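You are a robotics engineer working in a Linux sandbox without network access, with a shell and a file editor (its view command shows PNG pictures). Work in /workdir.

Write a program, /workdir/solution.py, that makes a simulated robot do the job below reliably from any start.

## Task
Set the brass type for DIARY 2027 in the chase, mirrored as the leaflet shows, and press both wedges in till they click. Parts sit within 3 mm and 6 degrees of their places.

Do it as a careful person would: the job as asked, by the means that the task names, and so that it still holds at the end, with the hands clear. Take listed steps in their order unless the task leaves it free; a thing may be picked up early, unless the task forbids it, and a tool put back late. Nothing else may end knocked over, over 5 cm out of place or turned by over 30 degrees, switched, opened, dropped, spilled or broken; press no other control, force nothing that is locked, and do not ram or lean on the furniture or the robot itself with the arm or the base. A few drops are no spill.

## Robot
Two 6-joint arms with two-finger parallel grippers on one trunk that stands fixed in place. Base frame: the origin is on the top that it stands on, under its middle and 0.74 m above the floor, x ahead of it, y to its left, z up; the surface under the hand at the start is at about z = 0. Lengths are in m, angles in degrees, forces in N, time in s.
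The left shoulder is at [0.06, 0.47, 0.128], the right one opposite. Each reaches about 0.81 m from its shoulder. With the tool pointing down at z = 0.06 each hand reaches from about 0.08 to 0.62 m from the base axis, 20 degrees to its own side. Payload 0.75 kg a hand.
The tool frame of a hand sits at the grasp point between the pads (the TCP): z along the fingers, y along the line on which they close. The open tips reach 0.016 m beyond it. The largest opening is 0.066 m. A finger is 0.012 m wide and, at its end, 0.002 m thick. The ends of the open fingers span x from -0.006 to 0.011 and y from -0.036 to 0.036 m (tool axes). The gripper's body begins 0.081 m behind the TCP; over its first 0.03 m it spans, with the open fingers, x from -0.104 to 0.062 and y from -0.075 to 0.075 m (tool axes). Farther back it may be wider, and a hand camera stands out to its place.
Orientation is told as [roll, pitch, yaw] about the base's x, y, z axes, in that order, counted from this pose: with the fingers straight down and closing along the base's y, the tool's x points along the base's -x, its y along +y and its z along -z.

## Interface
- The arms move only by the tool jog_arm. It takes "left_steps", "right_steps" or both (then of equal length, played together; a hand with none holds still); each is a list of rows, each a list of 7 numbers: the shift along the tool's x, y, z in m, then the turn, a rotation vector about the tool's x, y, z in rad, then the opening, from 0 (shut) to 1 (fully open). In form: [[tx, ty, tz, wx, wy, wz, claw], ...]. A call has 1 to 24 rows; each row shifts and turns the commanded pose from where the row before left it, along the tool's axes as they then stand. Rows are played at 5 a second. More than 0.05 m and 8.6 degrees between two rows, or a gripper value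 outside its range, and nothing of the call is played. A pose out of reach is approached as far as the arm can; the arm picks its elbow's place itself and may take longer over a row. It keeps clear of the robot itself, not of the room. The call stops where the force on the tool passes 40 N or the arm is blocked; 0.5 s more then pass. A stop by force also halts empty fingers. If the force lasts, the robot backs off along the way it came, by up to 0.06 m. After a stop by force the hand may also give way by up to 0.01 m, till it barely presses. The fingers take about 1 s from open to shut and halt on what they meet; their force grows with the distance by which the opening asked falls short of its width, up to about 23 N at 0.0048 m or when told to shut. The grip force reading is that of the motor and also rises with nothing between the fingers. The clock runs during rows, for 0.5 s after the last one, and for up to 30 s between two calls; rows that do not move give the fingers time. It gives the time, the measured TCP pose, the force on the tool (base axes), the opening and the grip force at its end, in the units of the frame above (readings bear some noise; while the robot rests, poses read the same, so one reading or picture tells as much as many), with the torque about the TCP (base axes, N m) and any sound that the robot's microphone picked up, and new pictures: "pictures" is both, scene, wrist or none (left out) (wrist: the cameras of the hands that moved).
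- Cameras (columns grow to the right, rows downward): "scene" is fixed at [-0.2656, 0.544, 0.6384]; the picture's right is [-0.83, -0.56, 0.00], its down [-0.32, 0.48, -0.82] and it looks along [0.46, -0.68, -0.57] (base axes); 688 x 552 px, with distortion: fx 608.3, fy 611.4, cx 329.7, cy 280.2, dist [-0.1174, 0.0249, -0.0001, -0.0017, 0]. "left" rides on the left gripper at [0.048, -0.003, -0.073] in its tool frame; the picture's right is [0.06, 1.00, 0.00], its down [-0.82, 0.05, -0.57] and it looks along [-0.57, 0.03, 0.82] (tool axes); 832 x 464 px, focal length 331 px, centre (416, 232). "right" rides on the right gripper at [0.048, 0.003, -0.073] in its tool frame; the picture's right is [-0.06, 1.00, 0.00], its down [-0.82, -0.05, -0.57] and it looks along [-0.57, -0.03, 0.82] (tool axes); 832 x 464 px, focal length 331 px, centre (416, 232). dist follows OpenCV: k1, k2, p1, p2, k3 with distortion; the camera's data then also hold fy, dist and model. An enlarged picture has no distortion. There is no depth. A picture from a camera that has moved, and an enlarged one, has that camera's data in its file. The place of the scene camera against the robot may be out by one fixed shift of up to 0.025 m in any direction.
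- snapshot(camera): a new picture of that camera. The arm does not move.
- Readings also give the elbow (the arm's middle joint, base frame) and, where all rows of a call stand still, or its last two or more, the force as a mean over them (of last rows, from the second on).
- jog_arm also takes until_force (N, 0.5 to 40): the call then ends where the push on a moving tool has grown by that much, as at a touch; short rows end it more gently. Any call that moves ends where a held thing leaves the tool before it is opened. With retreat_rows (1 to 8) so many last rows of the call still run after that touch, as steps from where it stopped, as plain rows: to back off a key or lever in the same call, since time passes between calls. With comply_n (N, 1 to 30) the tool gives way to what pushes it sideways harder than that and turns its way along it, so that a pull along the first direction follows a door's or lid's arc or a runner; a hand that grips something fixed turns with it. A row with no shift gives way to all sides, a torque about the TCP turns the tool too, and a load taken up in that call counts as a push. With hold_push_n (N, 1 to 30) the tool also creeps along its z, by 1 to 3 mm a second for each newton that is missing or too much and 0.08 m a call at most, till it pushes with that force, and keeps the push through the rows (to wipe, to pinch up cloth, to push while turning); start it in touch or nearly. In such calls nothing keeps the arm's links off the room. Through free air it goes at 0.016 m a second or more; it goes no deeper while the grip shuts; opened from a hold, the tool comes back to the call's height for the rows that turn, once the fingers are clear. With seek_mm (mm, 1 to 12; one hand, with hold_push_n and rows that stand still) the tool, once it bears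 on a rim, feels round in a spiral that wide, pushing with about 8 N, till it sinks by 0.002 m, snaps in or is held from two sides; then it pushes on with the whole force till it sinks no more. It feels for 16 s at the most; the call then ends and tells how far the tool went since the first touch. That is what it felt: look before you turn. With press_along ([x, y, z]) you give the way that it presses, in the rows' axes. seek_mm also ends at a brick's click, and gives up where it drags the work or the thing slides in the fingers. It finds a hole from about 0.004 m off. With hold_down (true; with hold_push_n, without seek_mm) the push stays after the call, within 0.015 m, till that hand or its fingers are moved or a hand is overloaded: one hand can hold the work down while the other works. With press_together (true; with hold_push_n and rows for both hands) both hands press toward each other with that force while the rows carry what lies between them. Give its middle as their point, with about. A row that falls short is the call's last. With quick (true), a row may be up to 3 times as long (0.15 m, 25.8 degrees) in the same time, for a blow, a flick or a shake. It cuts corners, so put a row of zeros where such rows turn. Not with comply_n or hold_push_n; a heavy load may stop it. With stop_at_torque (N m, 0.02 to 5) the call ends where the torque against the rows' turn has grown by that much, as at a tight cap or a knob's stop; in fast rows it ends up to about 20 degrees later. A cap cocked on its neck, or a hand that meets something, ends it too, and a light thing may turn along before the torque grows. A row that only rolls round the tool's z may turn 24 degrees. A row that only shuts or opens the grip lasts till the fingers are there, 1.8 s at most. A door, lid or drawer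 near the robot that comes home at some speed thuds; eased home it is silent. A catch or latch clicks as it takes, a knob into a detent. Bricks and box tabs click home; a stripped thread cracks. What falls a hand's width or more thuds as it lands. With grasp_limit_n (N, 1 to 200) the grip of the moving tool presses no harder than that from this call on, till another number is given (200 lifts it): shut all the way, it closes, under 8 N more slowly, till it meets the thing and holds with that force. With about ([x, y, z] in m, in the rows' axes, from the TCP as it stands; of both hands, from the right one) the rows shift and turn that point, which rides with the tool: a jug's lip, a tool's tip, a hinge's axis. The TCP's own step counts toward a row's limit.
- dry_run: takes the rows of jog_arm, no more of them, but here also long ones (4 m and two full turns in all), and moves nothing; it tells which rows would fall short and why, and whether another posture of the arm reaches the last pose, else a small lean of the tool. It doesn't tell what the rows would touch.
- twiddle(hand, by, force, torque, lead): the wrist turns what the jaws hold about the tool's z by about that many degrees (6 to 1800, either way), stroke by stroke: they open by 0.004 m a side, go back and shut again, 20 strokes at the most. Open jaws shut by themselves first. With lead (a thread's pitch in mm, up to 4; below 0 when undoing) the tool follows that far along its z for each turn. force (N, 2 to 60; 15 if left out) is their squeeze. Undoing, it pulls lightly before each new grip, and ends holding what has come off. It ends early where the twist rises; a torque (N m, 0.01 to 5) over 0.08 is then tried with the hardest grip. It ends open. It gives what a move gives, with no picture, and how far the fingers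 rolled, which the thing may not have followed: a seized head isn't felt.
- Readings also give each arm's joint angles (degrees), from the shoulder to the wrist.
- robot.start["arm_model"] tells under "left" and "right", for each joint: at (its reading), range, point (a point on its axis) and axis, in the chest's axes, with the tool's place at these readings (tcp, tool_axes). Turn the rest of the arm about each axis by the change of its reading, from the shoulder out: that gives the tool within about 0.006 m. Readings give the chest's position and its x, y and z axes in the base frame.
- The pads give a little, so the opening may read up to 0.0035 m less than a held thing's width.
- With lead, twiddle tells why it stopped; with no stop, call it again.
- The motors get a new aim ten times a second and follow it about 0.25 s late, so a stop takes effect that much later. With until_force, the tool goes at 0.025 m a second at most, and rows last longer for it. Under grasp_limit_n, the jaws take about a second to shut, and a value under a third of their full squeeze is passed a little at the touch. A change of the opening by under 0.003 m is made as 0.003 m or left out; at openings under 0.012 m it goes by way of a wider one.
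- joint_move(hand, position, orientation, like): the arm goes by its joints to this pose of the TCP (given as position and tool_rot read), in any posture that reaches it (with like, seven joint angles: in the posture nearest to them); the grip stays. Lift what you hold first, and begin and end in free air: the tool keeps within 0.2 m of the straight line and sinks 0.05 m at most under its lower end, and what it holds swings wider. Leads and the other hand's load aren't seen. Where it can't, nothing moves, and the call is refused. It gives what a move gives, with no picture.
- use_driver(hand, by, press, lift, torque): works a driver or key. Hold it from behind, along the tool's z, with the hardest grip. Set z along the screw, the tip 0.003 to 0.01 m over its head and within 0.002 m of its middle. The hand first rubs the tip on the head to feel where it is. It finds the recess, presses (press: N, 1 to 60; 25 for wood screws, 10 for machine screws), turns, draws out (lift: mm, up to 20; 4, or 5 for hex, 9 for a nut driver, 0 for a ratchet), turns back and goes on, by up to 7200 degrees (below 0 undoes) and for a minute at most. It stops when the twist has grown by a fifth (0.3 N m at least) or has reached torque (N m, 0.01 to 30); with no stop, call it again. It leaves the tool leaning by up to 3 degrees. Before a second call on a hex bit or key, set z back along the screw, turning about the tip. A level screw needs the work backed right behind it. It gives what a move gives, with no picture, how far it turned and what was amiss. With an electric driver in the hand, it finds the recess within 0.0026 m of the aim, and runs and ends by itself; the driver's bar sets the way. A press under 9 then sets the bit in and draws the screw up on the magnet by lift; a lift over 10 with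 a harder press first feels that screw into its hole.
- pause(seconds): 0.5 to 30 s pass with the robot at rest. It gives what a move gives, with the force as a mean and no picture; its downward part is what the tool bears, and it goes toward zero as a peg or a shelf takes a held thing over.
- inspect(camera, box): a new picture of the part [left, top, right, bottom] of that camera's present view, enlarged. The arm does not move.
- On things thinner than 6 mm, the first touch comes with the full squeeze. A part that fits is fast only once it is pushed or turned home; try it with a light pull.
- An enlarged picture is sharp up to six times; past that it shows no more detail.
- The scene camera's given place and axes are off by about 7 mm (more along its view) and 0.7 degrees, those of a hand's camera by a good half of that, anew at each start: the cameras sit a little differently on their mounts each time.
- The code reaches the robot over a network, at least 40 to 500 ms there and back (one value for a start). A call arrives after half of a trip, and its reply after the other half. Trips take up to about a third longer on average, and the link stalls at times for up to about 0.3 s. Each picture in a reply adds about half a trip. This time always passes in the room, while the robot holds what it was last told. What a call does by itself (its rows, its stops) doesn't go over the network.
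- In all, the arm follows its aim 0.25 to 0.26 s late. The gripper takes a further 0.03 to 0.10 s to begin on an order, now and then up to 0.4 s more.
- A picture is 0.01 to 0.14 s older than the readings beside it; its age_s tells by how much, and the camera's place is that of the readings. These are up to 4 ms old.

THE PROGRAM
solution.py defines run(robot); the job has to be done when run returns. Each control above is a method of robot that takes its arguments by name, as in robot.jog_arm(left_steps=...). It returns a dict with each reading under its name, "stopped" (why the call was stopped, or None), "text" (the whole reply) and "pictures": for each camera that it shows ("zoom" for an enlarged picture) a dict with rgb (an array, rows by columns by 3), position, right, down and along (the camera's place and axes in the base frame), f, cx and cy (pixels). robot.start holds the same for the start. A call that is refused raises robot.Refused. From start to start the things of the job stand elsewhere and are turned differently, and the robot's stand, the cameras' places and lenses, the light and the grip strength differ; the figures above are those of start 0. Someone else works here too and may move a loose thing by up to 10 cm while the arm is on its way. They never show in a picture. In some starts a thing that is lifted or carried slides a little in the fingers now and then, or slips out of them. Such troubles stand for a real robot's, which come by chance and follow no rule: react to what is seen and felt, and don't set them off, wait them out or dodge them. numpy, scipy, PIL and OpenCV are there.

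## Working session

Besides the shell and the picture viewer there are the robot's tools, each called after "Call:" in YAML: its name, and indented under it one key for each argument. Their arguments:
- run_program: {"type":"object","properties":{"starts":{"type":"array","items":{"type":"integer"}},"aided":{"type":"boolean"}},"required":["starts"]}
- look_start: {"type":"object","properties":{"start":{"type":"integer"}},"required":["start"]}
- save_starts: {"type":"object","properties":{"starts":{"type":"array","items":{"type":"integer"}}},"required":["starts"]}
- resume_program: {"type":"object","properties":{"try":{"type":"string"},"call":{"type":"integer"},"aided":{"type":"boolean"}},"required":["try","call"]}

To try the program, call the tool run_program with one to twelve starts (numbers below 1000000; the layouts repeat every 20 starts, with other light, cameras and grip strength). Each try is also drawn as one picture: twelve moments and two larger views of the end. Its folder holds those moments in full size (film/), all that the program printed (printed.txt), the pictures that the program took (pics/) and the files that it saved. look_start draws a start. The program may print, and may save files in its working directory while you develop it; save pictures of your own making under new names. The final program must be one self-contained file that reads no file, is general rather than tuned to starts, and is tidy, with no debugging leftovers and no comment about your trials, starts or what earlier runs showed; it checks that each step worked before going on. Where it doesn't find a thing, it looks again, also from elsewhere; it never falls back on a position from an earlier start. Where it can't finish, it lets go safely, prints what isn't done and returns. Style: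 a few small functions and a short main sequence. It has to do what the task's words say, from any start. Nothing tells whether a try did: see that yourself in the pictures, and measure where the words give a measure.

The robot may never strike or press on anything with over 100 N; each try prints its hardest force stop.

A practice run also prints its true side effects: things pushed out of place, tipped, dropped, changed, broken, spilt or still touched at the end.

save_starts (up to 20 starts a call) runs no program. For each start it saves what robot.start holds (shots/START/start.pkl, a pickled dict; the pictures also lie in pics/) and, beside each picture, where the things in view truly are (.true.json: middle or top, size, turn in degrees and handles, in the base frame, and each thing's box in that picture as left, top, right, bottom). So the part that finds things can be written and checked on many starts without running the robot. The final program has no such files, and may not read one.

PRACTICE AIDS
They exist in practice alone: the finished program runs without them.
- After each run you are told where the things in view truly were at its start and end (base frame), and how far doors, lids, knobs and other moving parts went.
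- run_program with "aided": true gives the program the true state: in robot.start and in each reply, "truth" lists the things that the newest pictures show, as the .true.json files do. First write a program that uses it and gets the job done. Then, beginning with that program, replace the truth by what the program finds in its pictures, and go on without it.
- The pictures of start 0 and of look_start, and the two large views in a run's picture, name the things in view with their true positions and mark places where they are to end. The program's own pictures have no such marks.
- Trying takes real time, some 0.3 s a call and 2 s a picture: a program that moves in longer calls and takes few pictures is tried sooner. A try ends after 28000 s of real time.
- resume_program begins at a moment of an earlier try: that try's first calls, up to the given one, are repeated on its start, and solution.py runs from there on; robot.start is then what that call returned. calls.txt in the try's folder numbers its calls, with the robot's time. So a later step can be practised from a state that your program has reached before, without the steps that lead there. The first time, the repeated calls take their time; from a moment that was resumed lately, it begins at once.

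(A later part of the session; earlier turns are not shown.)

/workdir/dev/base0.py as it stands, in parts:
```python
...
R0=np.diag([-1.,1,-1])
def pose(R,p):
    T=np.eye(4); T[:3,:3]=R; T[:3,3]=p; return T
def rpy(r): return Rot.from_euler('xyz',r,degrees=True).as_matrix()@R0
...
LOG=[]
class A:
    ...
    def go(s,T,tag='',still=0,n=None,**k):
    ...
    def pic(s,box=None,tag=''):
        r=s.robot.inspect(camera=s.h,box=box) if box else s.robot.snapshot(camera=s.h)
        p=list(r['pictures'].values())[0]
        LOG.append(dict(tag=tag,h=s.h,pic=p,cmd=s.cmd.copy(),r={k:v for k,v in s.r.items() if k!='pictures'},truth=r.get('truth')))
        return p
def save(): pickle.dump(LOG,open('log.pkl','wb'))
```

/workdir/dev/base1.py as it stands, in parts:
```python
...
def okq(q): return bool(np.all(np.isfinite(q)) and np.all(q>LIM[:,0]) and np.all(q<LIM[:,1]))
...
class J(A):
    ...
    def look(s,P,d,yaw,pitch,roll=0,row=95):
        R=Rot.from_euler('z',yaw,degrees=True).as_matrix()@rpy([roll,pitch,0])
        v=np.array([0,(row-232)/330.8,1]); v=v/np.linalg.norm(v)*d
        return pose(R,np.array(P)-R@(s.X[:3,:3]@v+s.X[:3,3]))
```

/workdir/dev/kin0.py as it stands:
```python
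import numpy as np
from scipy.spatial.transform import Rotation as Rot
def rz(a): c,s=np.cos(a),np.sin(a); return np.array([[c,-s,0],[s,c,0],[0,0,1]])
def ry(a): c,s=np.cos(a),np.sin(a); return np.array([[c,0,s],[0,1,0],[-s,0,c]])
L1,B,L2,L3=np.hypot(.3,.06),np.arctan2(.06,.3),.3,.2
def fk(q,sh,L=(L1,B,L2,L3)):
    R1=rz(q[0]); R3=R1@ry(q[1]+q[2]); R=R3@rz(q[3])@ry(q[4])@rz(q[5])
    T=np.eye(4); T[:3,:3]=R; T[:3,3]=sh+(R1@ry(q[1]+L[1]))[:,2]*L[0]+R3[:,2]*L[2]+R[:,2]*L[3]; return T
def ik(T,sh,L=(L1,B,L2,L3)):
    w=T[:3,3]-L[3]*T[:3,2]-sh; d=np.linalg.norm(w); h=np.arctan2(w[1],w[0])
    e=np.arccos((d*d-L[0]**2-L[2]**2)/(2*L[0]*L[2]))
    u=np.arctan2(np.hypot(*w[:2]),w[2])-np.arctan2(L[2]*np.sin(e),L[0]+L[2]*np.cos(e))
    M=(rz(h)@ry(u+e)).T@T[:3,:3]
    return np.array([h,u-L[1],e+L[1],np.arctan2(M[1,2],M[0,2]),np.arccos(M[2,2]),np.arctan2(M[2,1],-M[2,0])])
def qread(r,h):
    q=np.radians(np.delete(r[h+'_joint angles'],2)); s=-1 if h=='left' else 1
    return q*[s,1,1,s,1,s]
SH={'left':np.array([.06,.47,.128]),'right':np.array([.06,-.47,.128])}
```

View /workdir/pics/a.png

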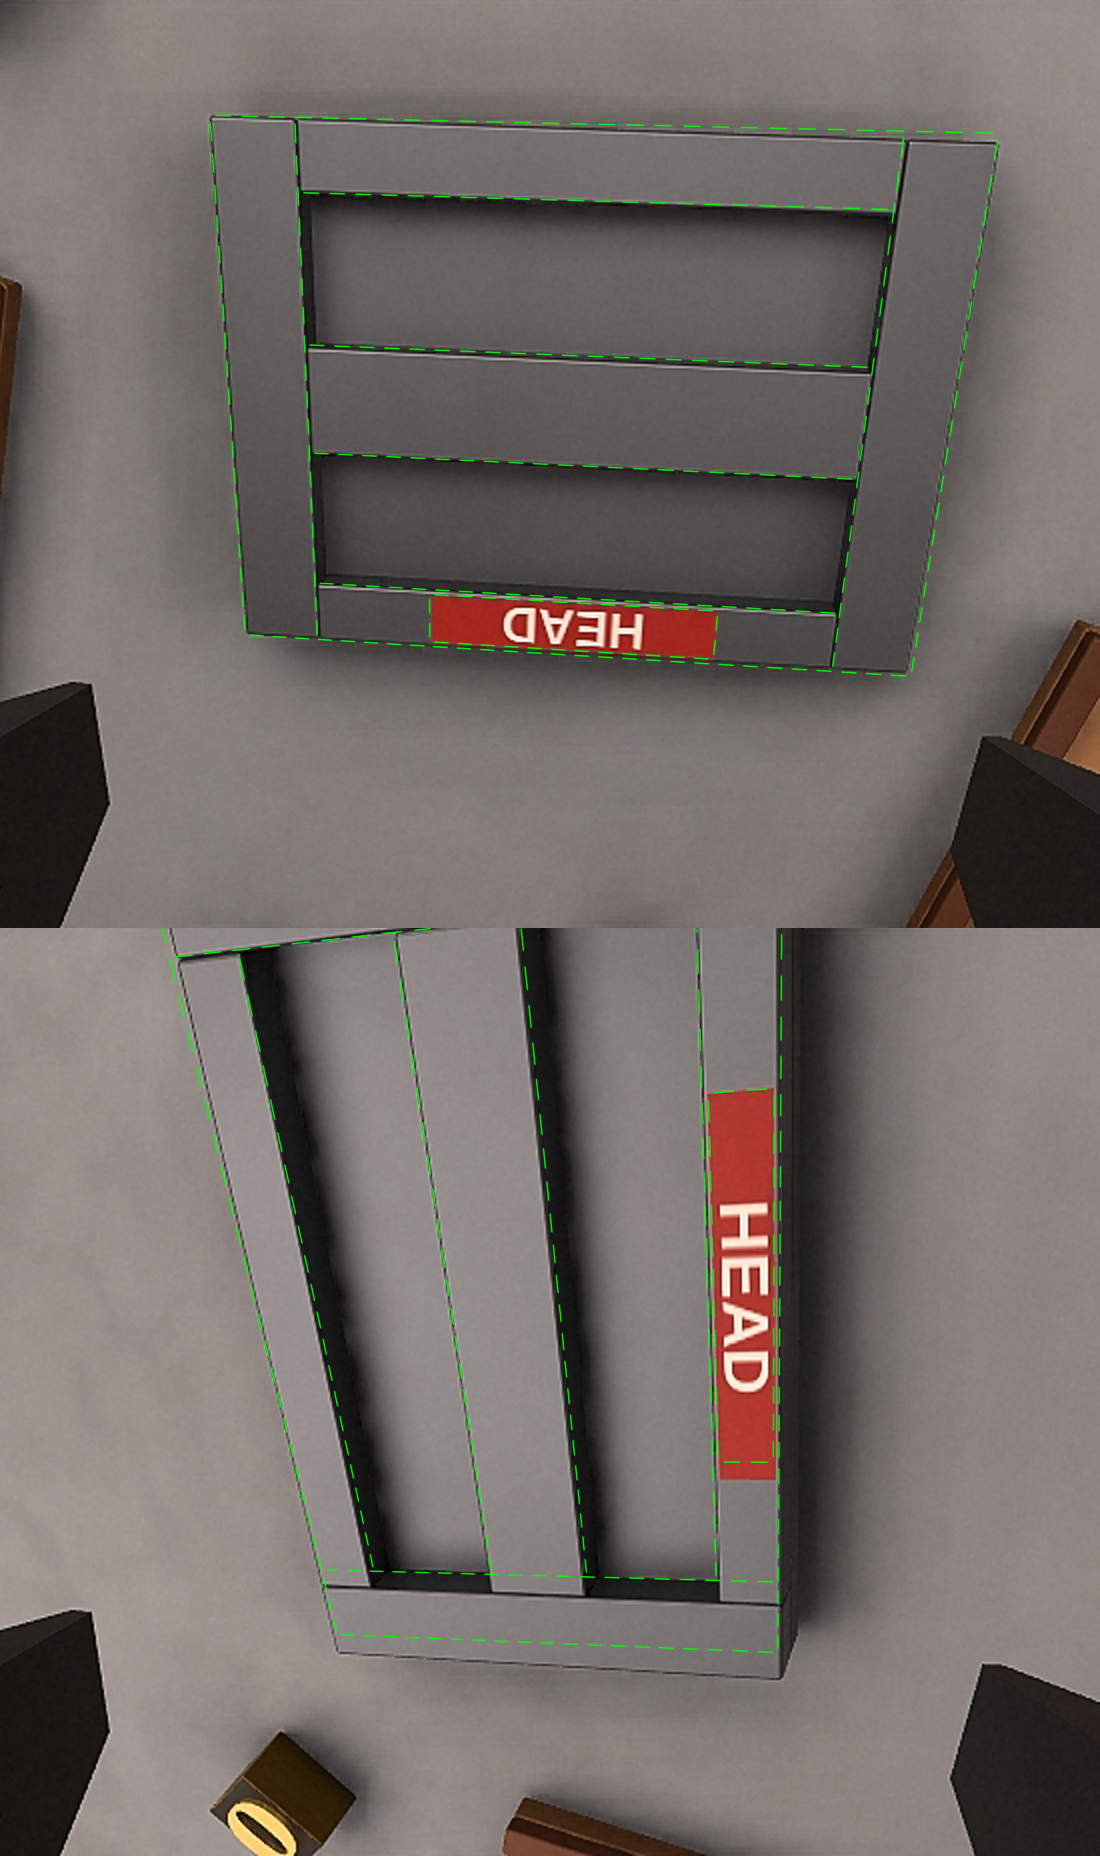

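```bash
cd /workdir; cat dev/base0.py dev/kin0.py dev/base1.py > solution.py; cat >> solution.py <<'E'
def jm(a,T,tag=''):
    q=ik(T,a.sh); s=-1 if a.h=='left' else 1
    like=np.insert(np.degrees(q*[s,1,1,s,1,s]),2,0)
    e=Rot.from_matrix(T[:3,:3]@R0).as_euler('xyz',degrees=True)
    try: a.r=a.robot.joint_move(hand=a.h,position=T[:3,3].tolist(),orientation=e.tolist(),like=like.tolist())
    except a.robot.Refused as x: print('refused',x); return False
    a.cmd=T.copy()
    print(tag,a.r['time_s'],np.round(np.degrees(q),1),np.round(np.degrees(qread(a.r,a.h)-q),2),a.r['stopped'])
    LOG.append(dict(tag='jm',h=a.h,cmd=T.copy(),r={k:v for k,v in a.r.items() if k!='pictures'}))
    return True
def run(robot):
    np.seterr(all='ignore')
    rng=np.random.default_rng(0)
    arms={h:J(robot,h) for h in SH}
    park={'left':pose(rpy([0,0,0]),[.33,.45,.2]),'right':pose(rpy([0,0,0]),[.33,-.45,.2])}
    th=[t for t in robot.start['truth'] if 'galley' not in t['name'] and t['name'] not in('leaflet','type chase')]
    ch=[t for t in robot.start['truth'] if t['name']=='type chase'][0]
    if abs(ch['yaw']+75)>1: th=[t for t in th if t['tilt'] or t['name'] in('blank quad','type letter p','type letter r')]
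    for h in SH: jm(arms[h],park[h],'park')
    for h in SH:
        a=arms[h]
        for t in th:
            C=np.array(t['centre'])
            if (C[1]>0)!=(h=='left'): continue
            for pitch in (17,-5,-5):
                for k in range(200):
                    T=a.look(C,.14,rng.uniform(-180,180),pitch,0)
                    if okq(ik(T,a.sh)) and (T[:3,3]-.1*T[:3,2]-.1*T[:3,0])[0]<.52 and np.hypot(*(T[:3,3]-.12*T[:3,2]-.05*T[:3,0])[:2])>.15: break
                else: continue
                U=a.cmd.copy(); U[2,3]=max(U[2,3],.12); a.go(U,'up')
                U=T.copy(); U[2,3]=.12
                if not okq(ik(U,a.sh)) or not jm(a,U,t['name']): continue
                a.go(T,'down',still=2)
                a.pic([416-138,95-77,416+139,95+78],tag=t['name']); LOG[-1]['thing']=t
        U=a.cmd.copy(); U[2,3]=max(U[2,3],.12); a.go(U,'up')
        jm(a,park[h],'park')
    save()
E
```

```text
(no output)
```

Call:
run_program:
  starts: [3,2,8,17]
  aided: true

```text
start 3: the program ran to its end; ended at 204 s after 159 calls; force stops 0; side effects: none; picture: runs/006_start3/film.png
truly, at the start (base frame, m): type chase middle [0.236, 0.064, 0.01], turned -75.0 degrees; type letter d middle [0.409, 0.027, 0.012], turned 176.0 degrees; type letter i middle [0.097, 0.08, 0.012], turned -121.0 degrees; type letter a middle [0.297, 0.226, 0.02], turned -172.0 degrees; type letter y middle [0.371, 0.238, 0.02], turned -2.0 degrees; type figure two middle [0.449, -0.051, 0.012], turned 98.0 degrees; type figure nought middle [0.192, -0.073, 0.012], turned 58.0 degrees; type figure two middle [0.348, -0.361, 0.012], turned -32.0 degrees; type figure seven middle [0.332, -0.282, 0.02], turned -104.0 degrees; blank quad middle [0.446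, -0.137, 0.01], turned -84.0 degrees; locking wedge middle [0.452, 0.302, 0.007], turned 10.0 degrees; locking wedge middle [0.367, 0.119, 0.007], turned -57.0 degrees; type figure six middle [0.287, -0.116, 0.02], turned -90.0 degrees; figure galley middle [0.325, -0.18, 0.007], turned -90.0 degrees; type letter e middle [0.35, 0.274, 0.02], turned -90.0 degrees; letter galley middle [0.323, 0.302, 0.007], turned -91.0 degrees
truly, at the end (base frame, m): type chase middle [0.236, 0.064, 0.01], turned -75.0 degrees; type letter d middle [0.409, 0.027, 0.012], turned 176.0 degrees; type letter i middle [0.097, 0.08, 0.012], turned -121.0 degrees; type letter a middle [0.297, 0.226, 0.02], turned -172.0 degrees; type letter r middle [0.073, 0.346, 0.012], turned -179.0 degrees; type letter y middle [0.371, 0.238, 0.02], turned -2.0 degrees; type figure two middle [0.449, -0.051, 0.012], turned 98.0 degrees; type figure nought middle [0.192, -0.073, 0.012], turned 58.0 degrees; type figure two middle [0.348, -0.361, 0.012], turned -32.0 degrees; type figure seven middle [0.332, -0.282, 0.02], turned -104.0 degrees; blank quad middle [0.446, -0.137, 0.01], turned -84.0 degrees; locking wedge middle [0.452, 0.302, 0.007], turned 10.0 degrees; locking wedge middle [0.364, 0.046, 0.007], turned -55.0 degrees; type letter p middle [0.287, 0.384, 0.02], turned -89.0 degrees; letter galley middle [0.323, 0.302, 0.007], turned -91.0 degrees; type letter e middle [0.35, 0.274, 0.02], turned -90.0 degrees
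, 1.9, 0.0, 116.3, 5.2, 63.5, -108.9] [-0.2, 1.3, 2.4] None
up cmd [ 323.8 -274.4  120. ] err [ -3.5  -1.5 -13.1] [-1.1  1.8  0.2] [33.7, 0.5, 0.0, 113.5, 5.2, 69.6, -108.6] [-0.1, -0.7, -1.7] None
blank quad 177.1 [  51.    25.7   76.1  -17.    74.3 -101.2] [-0.25  0.32  0.83  0.33 -0.12 -0.37] None
down cmd [ 414.5 -122.5   66. ] err [ 0.5 -1.  -2. ] [-0.4  0.5 -0. ] [50.8, 29.3, 0.0, 81.2, -17.8, 66.5, -98.8] [1.3, 0.1, 1.6] None
up cmd [ 414.5 -122.5  120. ] err [ -1.4  -4.1 -25.3] [-2.4  1.9 -0.2] [50.8, 28.2, 0.0, 76.8, -17.1, 74.1, -101.1] [0.5, -0.7, -1.3] None
blank quad 182.9 [41.5 32.3 63.5 -5.  84.5 93.2] [ 0.11  0.51  0.68  0.02 -0.25 -0.58] None
down cmd [ 452.5 -146.1   75. ] err [-1.7  0.8 -2.4] [-0.3  0.4  0.3] [41.6, 34.4, 0.0, 69.2, -5.0, 77.2, 93.7] [1.1, 1.4, 2.1] None
up cmd [ 452.5 -146.1  120. ] err [ -3.3  -1.5 -23.2] [-1.7  1.8 -0.1] [41.6, 34.3, 0.0, 64.6, -5.0, 83.8, 93.5] [-1.3, -0.8, -1.0] None
blank quad 186.5 [ 41.5  32.6  62.9  -4.8  85.8 106. ] [ 0.12  1.68  0.56  0.03 -0.2  -0.42] None
down cmd [ 450.3 -147.3   75. ] err [-1.1  0.2 -2.8] [-0.4  0.5  0.2] [41.6, 34.8, 0.0, 68.5, -4.8, 78.6, 106.4] [0.5, 1.5, 1.0] None
up cmd [ 450.3 -147.3  120. ] err [ -3.   -2.  -23.3] [-1.9  2.  -0.1] [41.6, 34.8, 0.0, 63.9, -4.8, 85.4, 106.2] [-0.5, -1.2, -2.5] None
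type figure six 191.0 [53.1 32.  65.6  5.6 98.5 19.2] [-0.19  2.52 -0.08 -0.06 -0.32  0.11] None
down cmd [316.1 -97.1  76. ] err [ 0.  -1.9 -5.5] [-0.6  0.4 -0.4] [52.9, 34.5, 0.0, 71.0, 5.5, 91.3, 18.7] [1.1, 1.8, 0.8] None
up cmd [316.1 -97.1 120. ] err [ -1.2  -3.5 -24. ] [-2.3  1.7 -0. ] [53.0, 34.5, 0.0, 66.6, 5.5, 97.9, 19.0] [0.2, -1.2, -2.2] None
type figure six 195.7 [ 58.1  14.8  91.4  -4.6  76.1 117.7] [-0.13  2.21 -0.17  0.11  0.18 -0.28] None
down cmd [ 292.3 -125.8   85. ] err [-0.  -0.4 -1.3] [-0.3  0.3  0. ] [58.1, 17.3, 0.0, 95.1, -4.7, 70.3, 118.0] [0.2, 0.9, 2.0] None
up cmd [ 292.3 -125.8  120. ] err [ -1.7  -3.4 -19.4] [-2.3  1.3 -0.3] [58.1, 17.0, 0.0, 92.2, -4.7, 75.7, 118.0] [-0.8, -0.2, -2.3] None
type figure six 199.3 [58.2 14.4 91.9 -5.2 74.4 98.6] [-0.09  2.39  0.17  0.15  0.35  0.37] None
down cmd [ 295.3 -123.5   85. ] err [-0.4 -0.3 -1.1] [-0.4  0.3 -0. ] [58.2, 17.0, 0.0, 95.5, -5.2, 68.7, 99.1] [0.2, 0.1, 1.6] None
up cmd [ 295.3 -123.5  120. ] err [ -1.7  -3.7 -19.5] [-2.4  1.4 -0.3] [58.2, 16.7, 0.0, 92.6, -5.2, 74.2, 98.9] [-0.7, -0.2, -1.8] None
park 203.9 [  4.2 -16.5 112.7   0.   83.7   4.2] [ 0.26  1.46 -0.22 -0.2  -0.24  0.46] None

start 2: the program ran to its end; ended at 118 s after 78 calls; force stops 0; side effects: none; picture: runs/006_start2/film.png
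truly, at the start (base frame, m): type chase middle [0.254, 0.128, 0.01], turned -88.0 degrees; type letter d middle [0.216, 0.51, 0.012], turned -43.0 degrees; type letter i middle [0.361, 0.447, 0.02], turned -121.0 degrees; type letter a middle [0.378, 0.518, 0.012], turned -41.0 degrees; type letter r middle [0.551, 0.4, 0.012], turned -152.0 degrees; type letter y middle [0.363, 0.398, 0.02], turned 83.0 degrees; type figure two middle [0.452, 0.027, 0.012], turned 149.0 degrees; type figure nought middle [0.241, 0.0, 0.016], turned 42.0 degrees; type figure two middle [0.449, -0.031, 0.012], turned 129.0 degrees; type figure seven middle [0.16, -0.083, 0.012], turned -152.0 degrees; blank quad middle [0.327, -0.032, 0.018], turned -172.0 degrees; locking wedge middle [0.42, 0.086, 0.007], turned -145.0 degrees; locking wedge middle [0.36, 0.112, 0.007], turned -13.0 degrees; type letter p middle [0.28, 0.432, 0.02], turned -90.0 degrees; type letter e middle [0.341, 0.321, 0.02], turned -91.0 degrees; letter galley middle [0.314, 0.349, 0.007], turned -93.0 degrees
truly, at the end (base frame, m): type chase middle [0.254, 0.128, 0.01], turned -88.0 degrees; type letter d middle [0.216, 0.51, 0.012], turned -43.0 degrees; type letter i middle [0.361, 0.447, 0.02], turned -121.0 degrees; type letter a middle [0.378, 0.518, 0.012], turned -41.0 degrees; type letter r middle [0.551, 0.4, 0.012], turned -152.0 degrees; type letter y middle [0.363, 0.398, 0.02], turned 83.0 degrees; type figure two middle [0.452, 0.027, 0.012], turned 149.0 degrees; type figure nought middle [0.241, 0.0, 0.016], turned 42.0 degrees; type figure two middle [0.449, -0.031, 0.012], turned 129.0 degrees; type figure seven middle [0.16, -0.083, 0.012], turned -152.0 degrees; blank quad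 middle [0.327, -0.032, 0.018], turned -172.0 degrees; locking wedge middle [0.42, 0.086, 0.007], turned -145.0 degrees; locking wedge middle [0.36, 0.112, 0.007], turned -13.0 degrees; type letter p middle [0.28, 0.432, 0.02], turned -90.0 degrees; letter galley middle [0.314, 0.349, 0.007], turned -93.0 degrees; type letter e middle [0.341, 0.321, 0.02], turned -91.0 degrees
.2 -16.5 112.7   0.   83.7  -4.2] [-0.06 -0.04  0.78 -0.1  -0.24  0.54] None
up cmd [ 330. -450.  200.] err [-0.8 -0.4 -3.9] [-0.   1.   0.1] [4.1, -15.8, 0.0, 112.9, 0.1, 83.9, 4.0] [0.7, -0.2, -0.1] None
type figure nought 87.2 [ 77.4  45.5  41.5 -13.9 103.  -55.3] [-0.24  0.29  1.13  0.22 -0.4   0.36] None
down cmd [219.   28.   72.7] err [ 0.6 -1.9 -2.3] [-0.4  0.2 -0.2] [77.3, 46.1, 0.0, 50.1, -13.5, 94.5, -53.2] [1.4, 1.8, 2.2] None
up cmd [219.  28. 120.] err [ -0.7  -2.9 -14.2] [-1.3  0.5 -0.3] [77.3, 46.2, 0.0, 43.1, -13.6, 102.1, -54.8] [-0.9, -7.0, -2.0] None
type figure nought 92.3 [69.4 29.9 67.6 -4.1 79.7 55.1] [ 0.25  2.8  -0.36 -0.17  0.34 -0.17] None
down cmd [252.8   1.5  81.9] err [-0.4  0.  -7. ] [-1.   0.3  0.1] [69.4, 32.7, 0.0, 71.7, -4.2, 73.9, 55.4] [0.8, 2.4, 0.9] None
up cmd [252.8   1.5 120. ] err [ -1.6  -3.8 -28.3] [-3.1  1.  -0.2] [69.4, 32.6, 0.0, 68.5, -4.2, 79.2, 55.4] [-0.2, -0.9, -1.4] None
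type figure nought 97.2 [ 69.5  31.7  64.5  -3.1  87.7 141.8] [-0.08  0.87  0.73 -0.19 -0.33 -0.62] None
down cmd [243.1 -11.7  81.9] err [ 0.4 -2.2 -2.8] [-0.4  0.1 -0. ] [69.4, 33.3, 0.0, 69.8, -3.3, 81.2, 142.2] [0.8, 2.1, 1.4] None
up cmd [243.1 -11.7 120. ] err [ -0.9  -4.5 -19.9] [-2.3  0.6 -0.2] [69.4, 33.3, 0.0, 65.8, -3.3, 87.1, 142.0] [-1.3, -2.1, -2.3] None
blank quad 101.7 [48.3 36.4 57.9 16.5 89.9 75.5] [ 0.17  0.47  0.84 -0.19 -0.19  0.27] None
down cmd [357.7 -50.1  74.7] err [-1.  -0.2 -4.5] [-0.6  0.3 -0.1] [48.4, 38.6, 0.0, 63.7, 16.5, 82.8, 73.5] [0.3, 0.7, 1.7] None
up cmd [357.7 -50.1 120. ] err [ -2.7  -1.6 -23.2] [-1.9  1.7  0.2] [48.4, 38.6, 0.0, 58.7, 16.5, 89.5, 75.3] [-1.6, -2.3, -2.0] None
blank quad 108.1 [  58.3   34.3   60.     3.7   89.  -132.1] [-0.09  2.55  0.23 -0.12 -0.23  0.28] None
down cmd [315.1 -32.5  83.9] err [ -0.1  -2.4 -14.3] [-1.3  0.7 -0.4] [58.2, 36.9, 0.0, 65.4, 3.6, 82.5, -132.3] [2.3, 3.5, 0.7] None
up cmd [315.1 -32.5 120. ] err [ -1.8  -4.  -28.6] [-2.7  1.6  0.1] [58.2, 36.8, 0.0, 61.5, 3.6, 88.2, -132.2] [0.2, 0.0, -2.5] None
blank quad 112.3 [  58.7   34.6   59.6    1.2   90.7 -166.1] [-0.16  2.23  0.62 -0.1  -0.2   0.32] None
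down cmd [317.5 -39.1  83.9] err [ 0.2 -1.5 -8.7] [-1.   0.4 -0.4] [58.6, 36.7, 0.0, 64.6, 1.1, 84.5, -165.9] [3.0, 2.5, 1.0] None
up cmd [317.5 -39.1 120. ] err [ -0.7  -2.3 -22.8] [-2.3  1.2 -0.3] [58.6, 36.7, 0.0, 60.4, 1.1, 90.1, -165.9] [-2.2, -2.5, -1.5] None
park 118.2 [  4.2 -16.5 112.7   0.   83.7   4.2] [ 0.26  1.76 -0.32  0.    0.06 -0.44] None

start 8: the program ran to its end; ended at 84 s after 66 calls; force stops 0; side effects: none; picture: runs/006_start8/film.png
truly, at the start (base frame, m): type chase middle [0.168, 0.085, 0.01], turned 26.0 degrees; type letter d middle [0.44, 0.005, 0.012], turned -128.0 degrees; type letter i middle [0.427, 0.204, 0.006], turned 13.0 degrees; type letter a middle [0.351, 0.225, 0.02], turned -9.0 degrees; type letter r middle [0.338, 0.488, 0.012], turned 67.0 degrees; type letter y middle [0.565, 0.289, 0.012], turned 120.0 degrees; type figure two middle [0.463, -0.046, 0.012], turned -15.0 degrees; type figure nought middle [0.228, -0.184, 0.02], turned -98.0 degrees; type figure two middle [0.308, 0.0, 0.012], turned -63.0 degrees; type figure seven middle [0.425, -0.213, 0.012], turned 138.0 degrees; blank quad middle [0.275, -0.218, 0.018], turned -54.0 degrees; locking wedge middle [0.156, 0.224, 0.007], turned -40.0 degrees; locking wedge middle [0.305, 0.145, 0.007], turned -145.0 degrees; type letter e middle [0.353, 0.283, 0.02], turned -89.0 degrees; type figure six middle [0.226, -0.139, 0.02], turned -74.0 degrees; figure galley middle [0.281, -0.19, 0.007], turned -74.0 degrees
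truly, at the end (base frame, m): type chase middle [0.168, 0.085, 0.01], turned 26.0 degrees; type letter d middle [0.44, 0.005, 0.012], turned -128.0 degrees; type letter i middle [0.427, 0.204, 0.006], turned 13.0 degrees; type letter a middle [0.351, 0.225, 0.02], turned -9.0 degrees; type letter r middle [0.338, 0.488, 0.012], turned 67.0 degrees; type letter y middle [0.565, 0.289, 0.012], turned 120.0 degrees; type figure two middle [0.463, -0.046, 0.012], turned -15.0 degrees; type figure nought middle [0.228, -0.184, 0.02], turned -98.0 degrees; type figure two middle [0.308, 0.0, 0.012], turned -63.0 degrees; type figure seven middle [0.425, -0.213, 0.012], turned 138.0 degrees; blank quad middle [0.275, -0.218, 0.018], turned -54.0 degrees; locking wedge middle [0.156, 0.224, 0.007], turned -40.0 degrees; locking wedge middle [0.305, 0.145, 0.007], turned -145.0 degrees; type letter p middle [0.287, 0.391, 0.02], turned -87.0 degrees; letter galley middle [0.325, 0.31, 0.007], turned -90.0 degrees; type letter e middle [0.353, 0.283, 0.02], turned -89.0 degrees
wedge 49.7 [ -49.2   -3.5  117.1   -6.4   50.3 -159.5] [-0.05  0.25  0.7   0.03  0.36  0.36] None
down cmd [290.4 177.2  63.5] err [-0.6  0.5  0.6] [ 0.1  0.2 -0.1] [49.1, 1.9, 0.0, 122.8, 8.0, 39.5, 157.1] [1.0, -1.3, 2.4] None
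up cmd [290.4 177.2 120. ] err [ -3.7   3.8 -18.2] [ 1.8  1.7 -0.2] [49.1, -1.6, 0.0, 118.3, 6.8, 49.6, 158.9] [0.2, -0.2, -2.6] None
locking wedge 56.5 [-52.4  12.6  94.5  -4.1  75.9 127.8] [ 0.06  0.17  0.99  0.03 -0.49 -0.16] None
down cmd [293.4 144.4  72.6] err [0.6 0.8 0.2] [ 0.3 -0.1  0.1] [52.3, 16.0, 0.0, 99.4, 4.1, 67.9, -128.2] [0.3, -0.4, 2.2] None
up cmd [293.4 144.4 120. ] err [ -2.2   3.2 -20.5] [ 2.2  1.6 -0.1] [52.4, 14.9, 0.0, 95.5, 4.1, 75.3, -127.9] [0.0, 0.5, -1.6] None
locking wedge 59.8 [-52.3  12.5  94.7  -4.7  75.  116.9] [-0.13  2.34  0.45  0.47  0.19  0.37] None
down cmd [293.8 142.2  72.6] err [-0.5  0.4 -1.1] [ 0.4 -0.  -0.1] [52.4, 16.0, 0.0, 99.6, 4.6, 67.0, -117.6] [-0.4, -2.0, 2.1] None
up cmd [293.8 142.2 120. ] err [ -3.7   3.8 -20.7] [ 2.3  1.7 -0.2] [52.4, 14.7, 0.0, 95.9, 4.6, 74.5, -117.2] [0.5, 0.7, -2.6] None
park 64.6 [ -4.2 -16.5 112.7   0.   83.7  -4.2] [-0.26  1.66 -0.22 -0.1  -0.34  0.54] None
up cmd [ 330. -450.  200.] err [-0.2  0.1 -5.1] [ 0.   1.1 -0.1] [4.2, -15.6, 0.0, 112.9, 0.1, 83.8, 4.2] [0.6, 0.2, 0.3] None
blank quad 67.1 [ 56.4  13.6  94.8  -7.4  87.  -24.9] [-0.42  0.13  0.85  0.34 -0.34 -0.03] None
down cmd [ 281.3 -183.5   73.7] err [ 0.  0. -0.] [ 0.2  0.3 -0.2] [56.2, 17.0, 0.0, 99.2, -7.2, 79.2, -24.1] [0.4, 0.6, 1.9] None
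up cmd [ 281.3 -183.5  120. ] err [ -1.4  -3.6 -17.7] [-1.9  1.6 -0.3] [56.2, 15.7, 0.0, 95.7, -7.2, 86.5, -24.9] [0.0, 0.1, -2.7] None
blank quad 72.8 [ 50.1  -0.5 111.9  -1.2  73.5 167.2] [ 0.33  1.94 -0.21 -0.21 -0.   -0.01] None
down cmd [ 268.2 -227.5   82.8] err [-0.9  0.1  1.4] [-0.1 -0.   0.3] [50.3, 2.4, 0.0, 115.8, -1.4, 66.7, 167.4] [-0.1, 0.6, 2.0] None
up cmd [ 268.2 -227.5  120. ] err [ -3.6  -3.4 -13.8] [-1.9  1.3  0.1] [50.3, 1.2, 0.0, 112.9, -1.4, 73.1, 167.4] [-0.1, 0.3, -2.3] None
blank quad 79.2 [ 48.5  -1.3 112.8   5.3  67.9 -84.2] [ 0.22  1.71 -0.03 -0.25  0.01  0.35] None
down cmd [ 268.8 -208.1   82.8] err [-0.   0.1  0.6] [-0.3  0.2  0.1] [48.6, 2.0, 0.0, 116.6, 5.5, 61.2, -84.9] [-0.1, 0.6, 1.8] None
up cmd [ 268.8 -208.1  120. ] err [ -3.6  -2.6 -14.8] [-1.8  1.8  0.1] [48.6, 0.7, 0.0, 113.6, 5.4, 67.7, -84.3] [-0.6, 0.1, -2.3] None
park 83.5 [  4.2 -16.5 112.7   0.   83.7   4.2] [ 0.36  1.36  0.58  0.1  -0.34 -0.24] None

start 17: the program ran to its end; ended at 75 s after 46 calls; force stops 0; side effects: none; picture: runs/006_start17/film.png
truly, at the start (base frame, m): type chase middle [0.241, -0.034, 0.01], turned -93.0 degrees; type letter d middle [0.131, 0.099, 0.012], turned -19.0 degrees; type letter i middle [0.458, 0.287, 0.012], turned 85.0 degrees; type letter a middle [0.451, 0.181, 0.012], turned 45.0 degrees; type letter r middle [0.326, -0.044, 0.012], turned -157.0 degrees; type letter y middle [0.506, 0.228, 0.012], turned 108.0 degrees; type figure two middle [0.408, -0.1, 0.012], turned 120.0 degrees; type figure nought middle [0.123, -0.149, 0.012], turned -102.0 degrees; type figure two middle [0.217, -0.212, 0.012], turned 41.0 degrees; type figure seven middle [0.493, -0.324, 0.012], turned -4.0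 degrees; blank quad middle [0.24, -0.324, 0.015], turned -84.0 degrees; locking wedge middle [0.088, -0.006, 0.007], turned 83.0 degrees; locking wedge middle [0.384, -0.039, 0.007], turned -42.0 degrees; type letter e middle [0.353, 0.183, 0.02], turned -89.0 degrees; letter galley middle [0.325, 0.21, 0.007], turned -90.0 degrees; type figure six middle [0.287, -0.216, 0.02], turned -90.0 degrees
truly, at the end (base frame, m): type chase middle [0.241, -0.034, 0.01], turned -93.0 degrees; type letter d middle [0.131, 0.099, 0.012], turned -19.0 degrees; type letter i middle [0.458, 0.287, 0.012], turned 85.0 degrees; type letter a middle [0.451, 0.181, 0.012], turned 45.0 degrees; type letter r middle [0.326, -0.044, 0.012], turned -157.0 degrees; type letter y middle [0.506, 0.228, 0.012], turned 108.0 degrees; type figure two middle [0.408, -0.1, 0.012], turned 120.0 degrees; type figure nought middle [0.123, -0.149, 0.012], turned -102.0 degrees; type figure two middle [0.217, -0.212, 0.012], turned 41.0 degrees; type figure seven middle [0.493, -0.324, 0.012], turned -4.0 degrees; blank quad middle [0.24, -0.324, 0.015], turned -84.0 degrees; locking wedge middle [0.088, -0.006, 0.007], turned 83.0 degrees; locking wedge middle [0.384, -0.039, 0.007], turned -42.0 degrees; type letter p middle [0.287, 0.291, 0.02], turned -87.0 degrees; figure galley middle [0.325, -0.28, 0.007], turned -90.0 degrees; type figure six middle [0.287, -0.216, 0.02], turned -90.0 degrees
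7, -14.8, 66.2, -48.0] [-0.4, 0.3, 2.4] None
up cmd [ 227.  -291.9  120. ] err [-0.9 -4.4 -9.8] [-1.4  1.1 -0.3] [57.6, -10.0, 0.0, 126.4, -14.2, 75.8, -50.2] [-0.2, -0.2, -1.8] None
blank quad 35.2 [  37.6  -19.6  131.4    5.    70.  -112.7] [ 0.17  1.3  -0.12 -0.27  0.36  0.33] None
down cmd [ 230.7 -317.8   79.9] err [-1.5 -1.4  0.3] [-0.4 -0.  -0.1] [37.8, -15.8, 0.0, 136.6, 5.0, 61.3, -113.3] [-0.3, -0.3, 2.1] None
up cmd [ 230.7 -317.8  120. ] err [-3.8 -1.9 -8.6] [-1.   1.3  0.1] [37.9, -18.4, 0.0, 132.3, 4.9, 69.6, -112.7] [0.2, -0.2, -2.6] None
blank quad 41.6 [ 3.890e+01 -2.140e+01  1.329e+02 -1.000e-01  6.350e+01  6.000e-01] [ 0.05  1.31 -0.21 -0.05  0.4  -0.08] None
down cmd [ 249.  -317.4   79.9] err [ 0.1 -0.3  0. ] [-0.2  0.1  0.2] [39.0, -17.2, 0.0, 137.9, -0.2, 54.5, 0.5] [-0.3, 0.5, 2.6] None
up cmd [ 249.  -317.4  120. ] err [-4.1 -3.6 -9.1] [-1.1  1.2  0.2] [39.0, -20.5, 0.0, 134.0, -0.2, 63.2, 0.5] [-0.1, 0.0, -2.3] None
locking wedge 48.3 [ 85.8  46.3  40.    1.  110.7   3.4] [-0.14  0.29  0.91 -0.11 -0.48 -0.14] None
down cmd [92.9 28.3 63. ] err [ 1.1 -1.3 -4.3] [-0.6 -0.1 -0.3] [85.7, 47.3, 0.0, 50.1, 0.9, 100.2, 3.4] [0.5, 1.2, 1.5] None
up cmd [ 92.9  28.3 120. ] err [  1.2  -2.2 -16.4] [-1.7  0.  -0.1] [85.7, 47.5, 0.0, 41.4, 0.9, 109.8, 3.3] [0.0, -4.1, -0.8] None
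locking wedge 55.3 [ 51.2  19.8  85.4   3.8  58.1 167.3] [ 0.39  2.52 -0.23 -0.3   0.36 -0.05] None
down cmd [367.5 -69.4  63. ] err [ 0.2 -0.2 -3.8] [-0.6  0.1  0. ] [51.3, 24.2, 0.0, 90.7, 3.9, 48.9, 166.7] [-0.4, 0.3, 2.6] None
up cmd [367.5 -69.4 120. ] err [ -0.9  -1.5 -25.8] [-2.3  1.6  0.3] [51.2, 22.6, 0.0, 85.7, 3.7, 57.8, 167.1] [0.3, -0.8, -1.8] None
locking wedge 62.0 [53.3 38.4 52.9 -1.9 84.1 22.3] [-0.17  0.43  0.79  0.1  -0.29  0.3 ] None
down cmd [393.8 -33.6  71.9] err [-0.4 -1.1 -2.3] [-0.4  0.5 -0.2] [53.2, 40.0, 0.0, 59.7, -1.8, 76.3, 22.6] [0.8, 0.2, 1.5] None
up cmd [393.8 -33.6 120. ] err [ -1.7  -2.9 -23.5] [-2.   1.5 -0.3] [53.2, 40.2, 0.0, 54.1, -1.8, 83.5, 22.4] [-0.9, -1.3, -1.3] None
locking wedge 68.7 [  52.5   41.    48.2    4.6   92.7 -112.4] [ 0.13  0.62  0.47 -0.32 -0.2   0.22] None
down cmd [373.4 -35.7  71.9] err [-0.9 -0.7 -4.6] [-0.7  0.2  0.1] [52.6, 42.4, 0.0, 55.8, 4.3, 84.3, -113.1] [0.6, -0.7, 1.8] None
up cmd [373.4 -35.7 120. ] err [ -1.9  -3.4 -24. ] [-2.   1.3  0.4] [52.5, 42.7, 0.0, 50.0, 4.3, 91.7, -112.9] [-1.7, -1.8, -1.7] None
park 75.0 [  4.2 -16.5 112.7   0.   83.7   4.2] [ 0.16  1.56 -0.22  0.1   0.36 -0.44] None
```

```bash
cd /workdir; cat > dev/an4.py <<'E'
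import pickle,numpy as np,cv2
def sheet(ims,n,fn,k=1.):
    ims=list(ims); h=max(i.shape[0] for i in ims); w=max(i.shape[1] for i in ims)
    W=np.zeros((h*((len(ims)+n-1)//n),w*n,3),np.uint8)
    for j,i in enumerate(ims): W[h*(j//n):h*(j//n)+i.shape[0],w*(j%n):w*(j%n)+i.shape[1]]=i
    if k!=1: W=cv2.resize(W,None,fx=k,fy=k,interpolation=cv2.INTER_AREA)
    cv2.imwrite(fn,W[...,::-1])
if __name__=='__main__':
    ims=[]
    for s in (3,2,8,17):
        L=pickle.load(open(f'runs/006_start{s}/log.pkl','rb'))
        P=[l for l in L if 'pic' in l]
        print(s,[l['tag'][-6:] for l in P])
        ims.append([l['pic']['rgb'][50:420,230:600] for l in P])
    sheet(ims[0],9,'pics/a.png',.55)
    sheet(ims[1]+ims[2]+ims[3],9,'pics/b.png',.55)
E
python3 dev/an4.py
```

```text
3 ['tter d', 'tter d', 'tter d', 'tter i', 'tter i', 'tter i', 'tter a', 'tter a', 'tter a', 'tter y', 'tter y', 'tter y', ' wedge', ' wedge', ' wedge', ' wedge', ' wedge', ' wedge', 'tter e', 'tter e', 'tter e', 're two', 're two', 'nought', 'nought', 'nought', 're two', 're two', 're two', ' seven', ' seven', ' seven', 'k quad', 'k quad', 'k quad', 're six', 're six', 're six']
2 ['tter r', 'tter r', 'tter r', ' wedge', ' wedge', ' wedge', ' wedge', ' wedge', ' wedge', 'tter p', 'tter p', 'tter p', 'nought', 'nought', 'nought', 'k quad', 'k quad', 'k quad']
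8 ['tter i', 'tter i', 'tter i', 'tter r', 'tter r', 'tter r', ' wedge', ' wedge', ' wedge', ' wedge', ' wedge', ' wedge', 'k quad', 'k quad', 'k quad']
17 ['tter r', 'tter r', 'tter r', 'k quad', 'k quad', 'k quad', ' wedge', ' wedge', ' wedge', ' wedge']
```

View /workdir/pics/a.png

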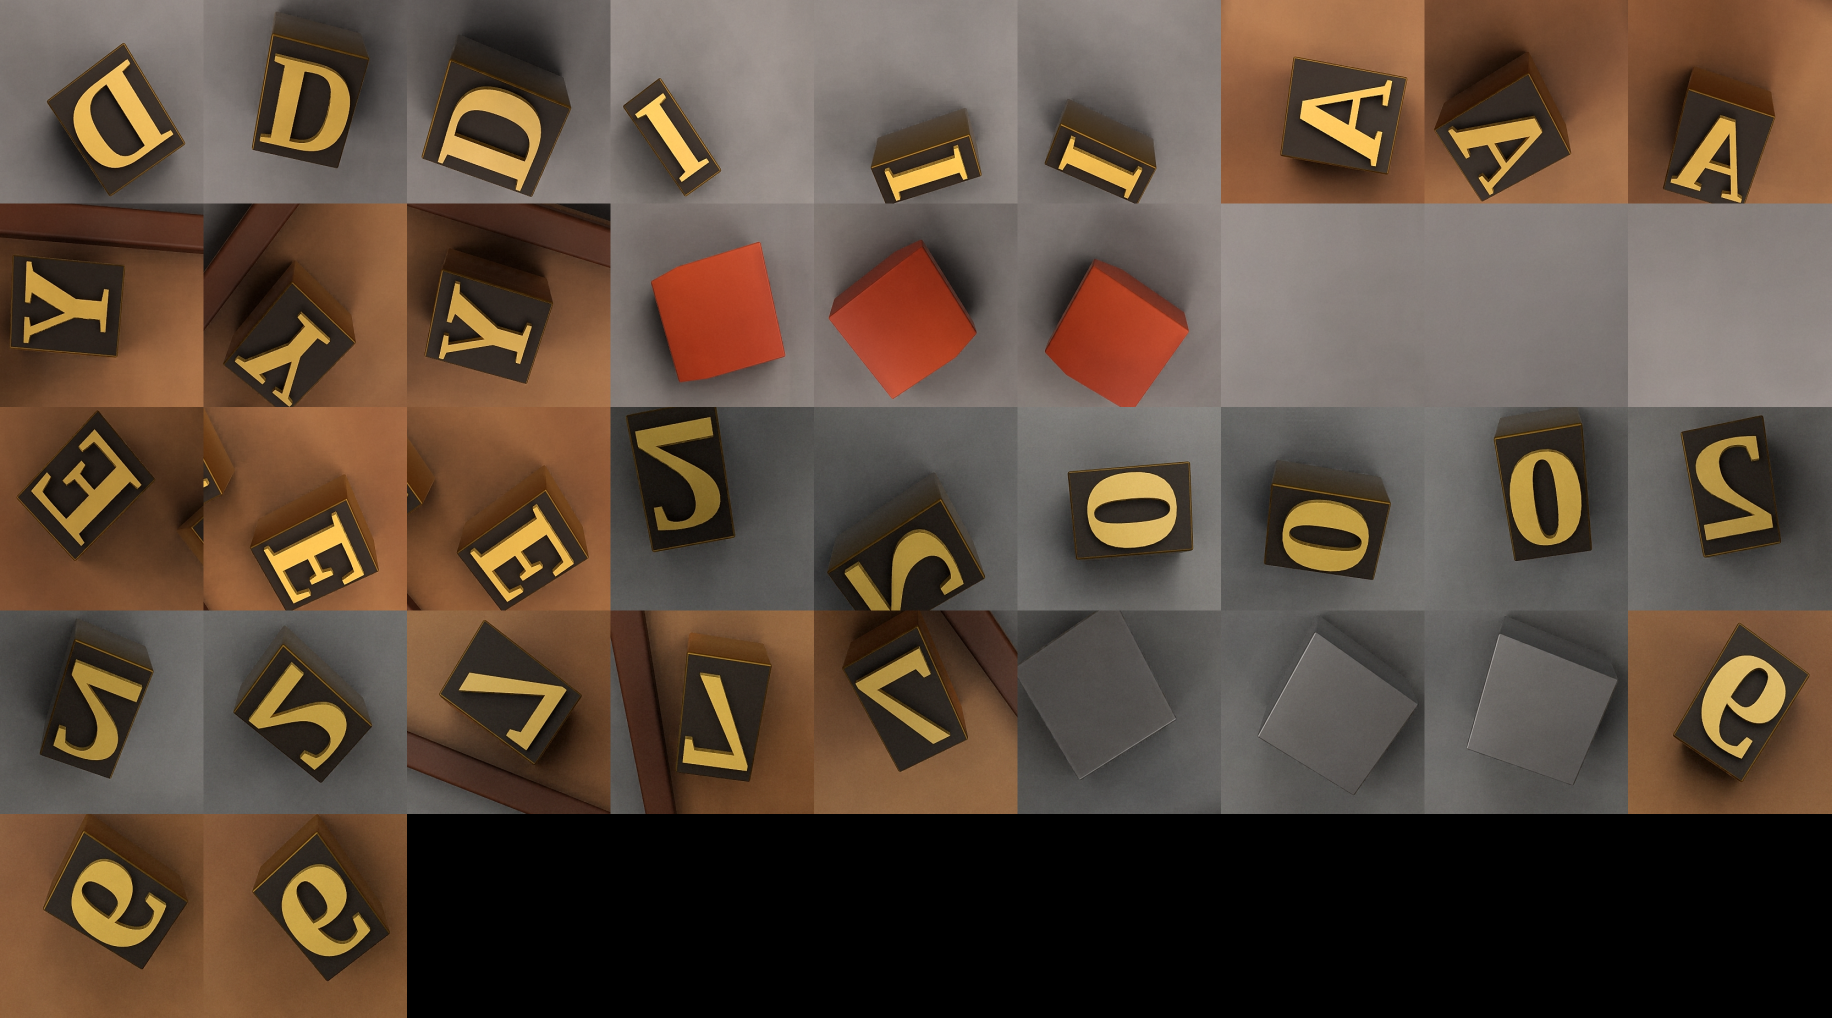

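View /workdir/pics/b.png

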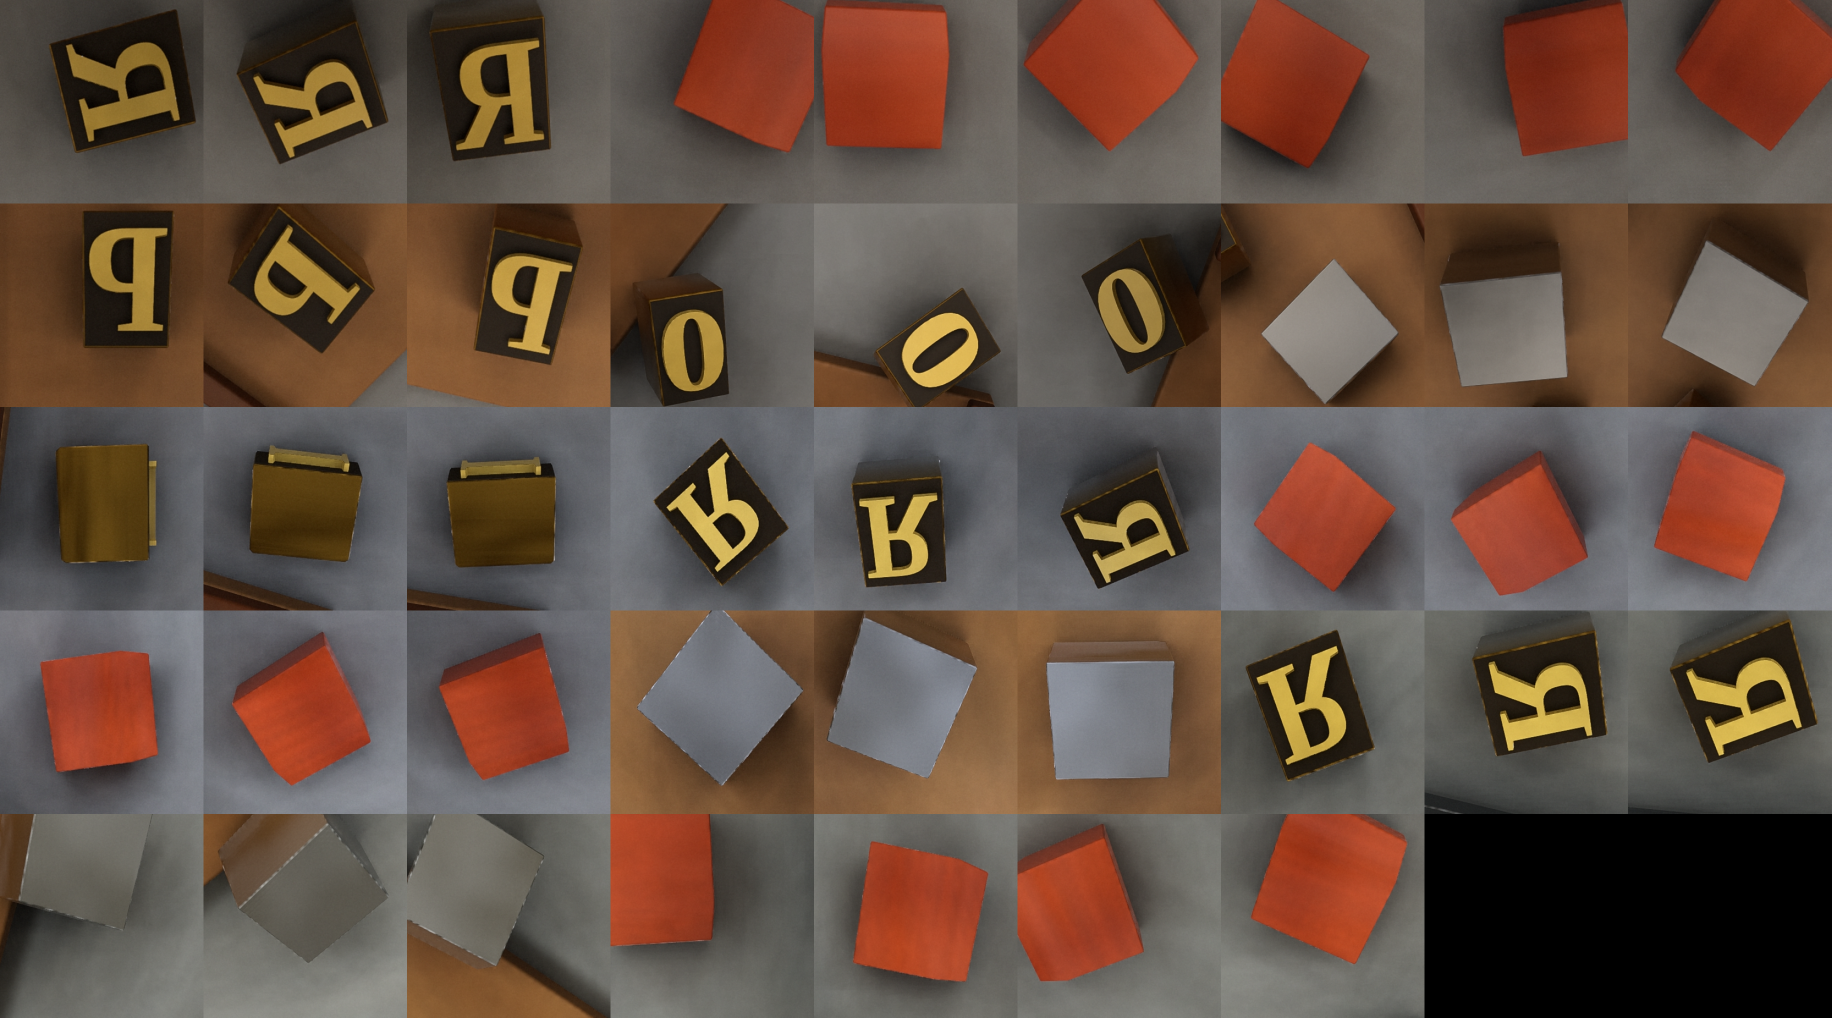

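```bash
cd /workdir; cat > dev/an5.py <<'E'
import sys; sys.path.insert(0,'dev')
from an4 import *
G={s:[l for l in pickle.load(open(f'runs/006_start{s}/log.pkl','rb')) if 'pic' in l] for s in (3,2,8,17)}
ims=[G[s][i]['pic']['rgb'][50:420,230:600] for s,i in ((3,1),(3,33),(3,32),(8,0),(8,1),(3,13))]
sheet([cv2.resize(i,None,fx=1.4,fy=1.4,interpolation=cv2.INTER_CUBIC) for i in ims],3,'pics/a.png')
E
python3 dev/an5.py; find / -name "*.ttf" -o -name "*.otf" 2>/dev/null | head -3
```

```text
(no output)
```

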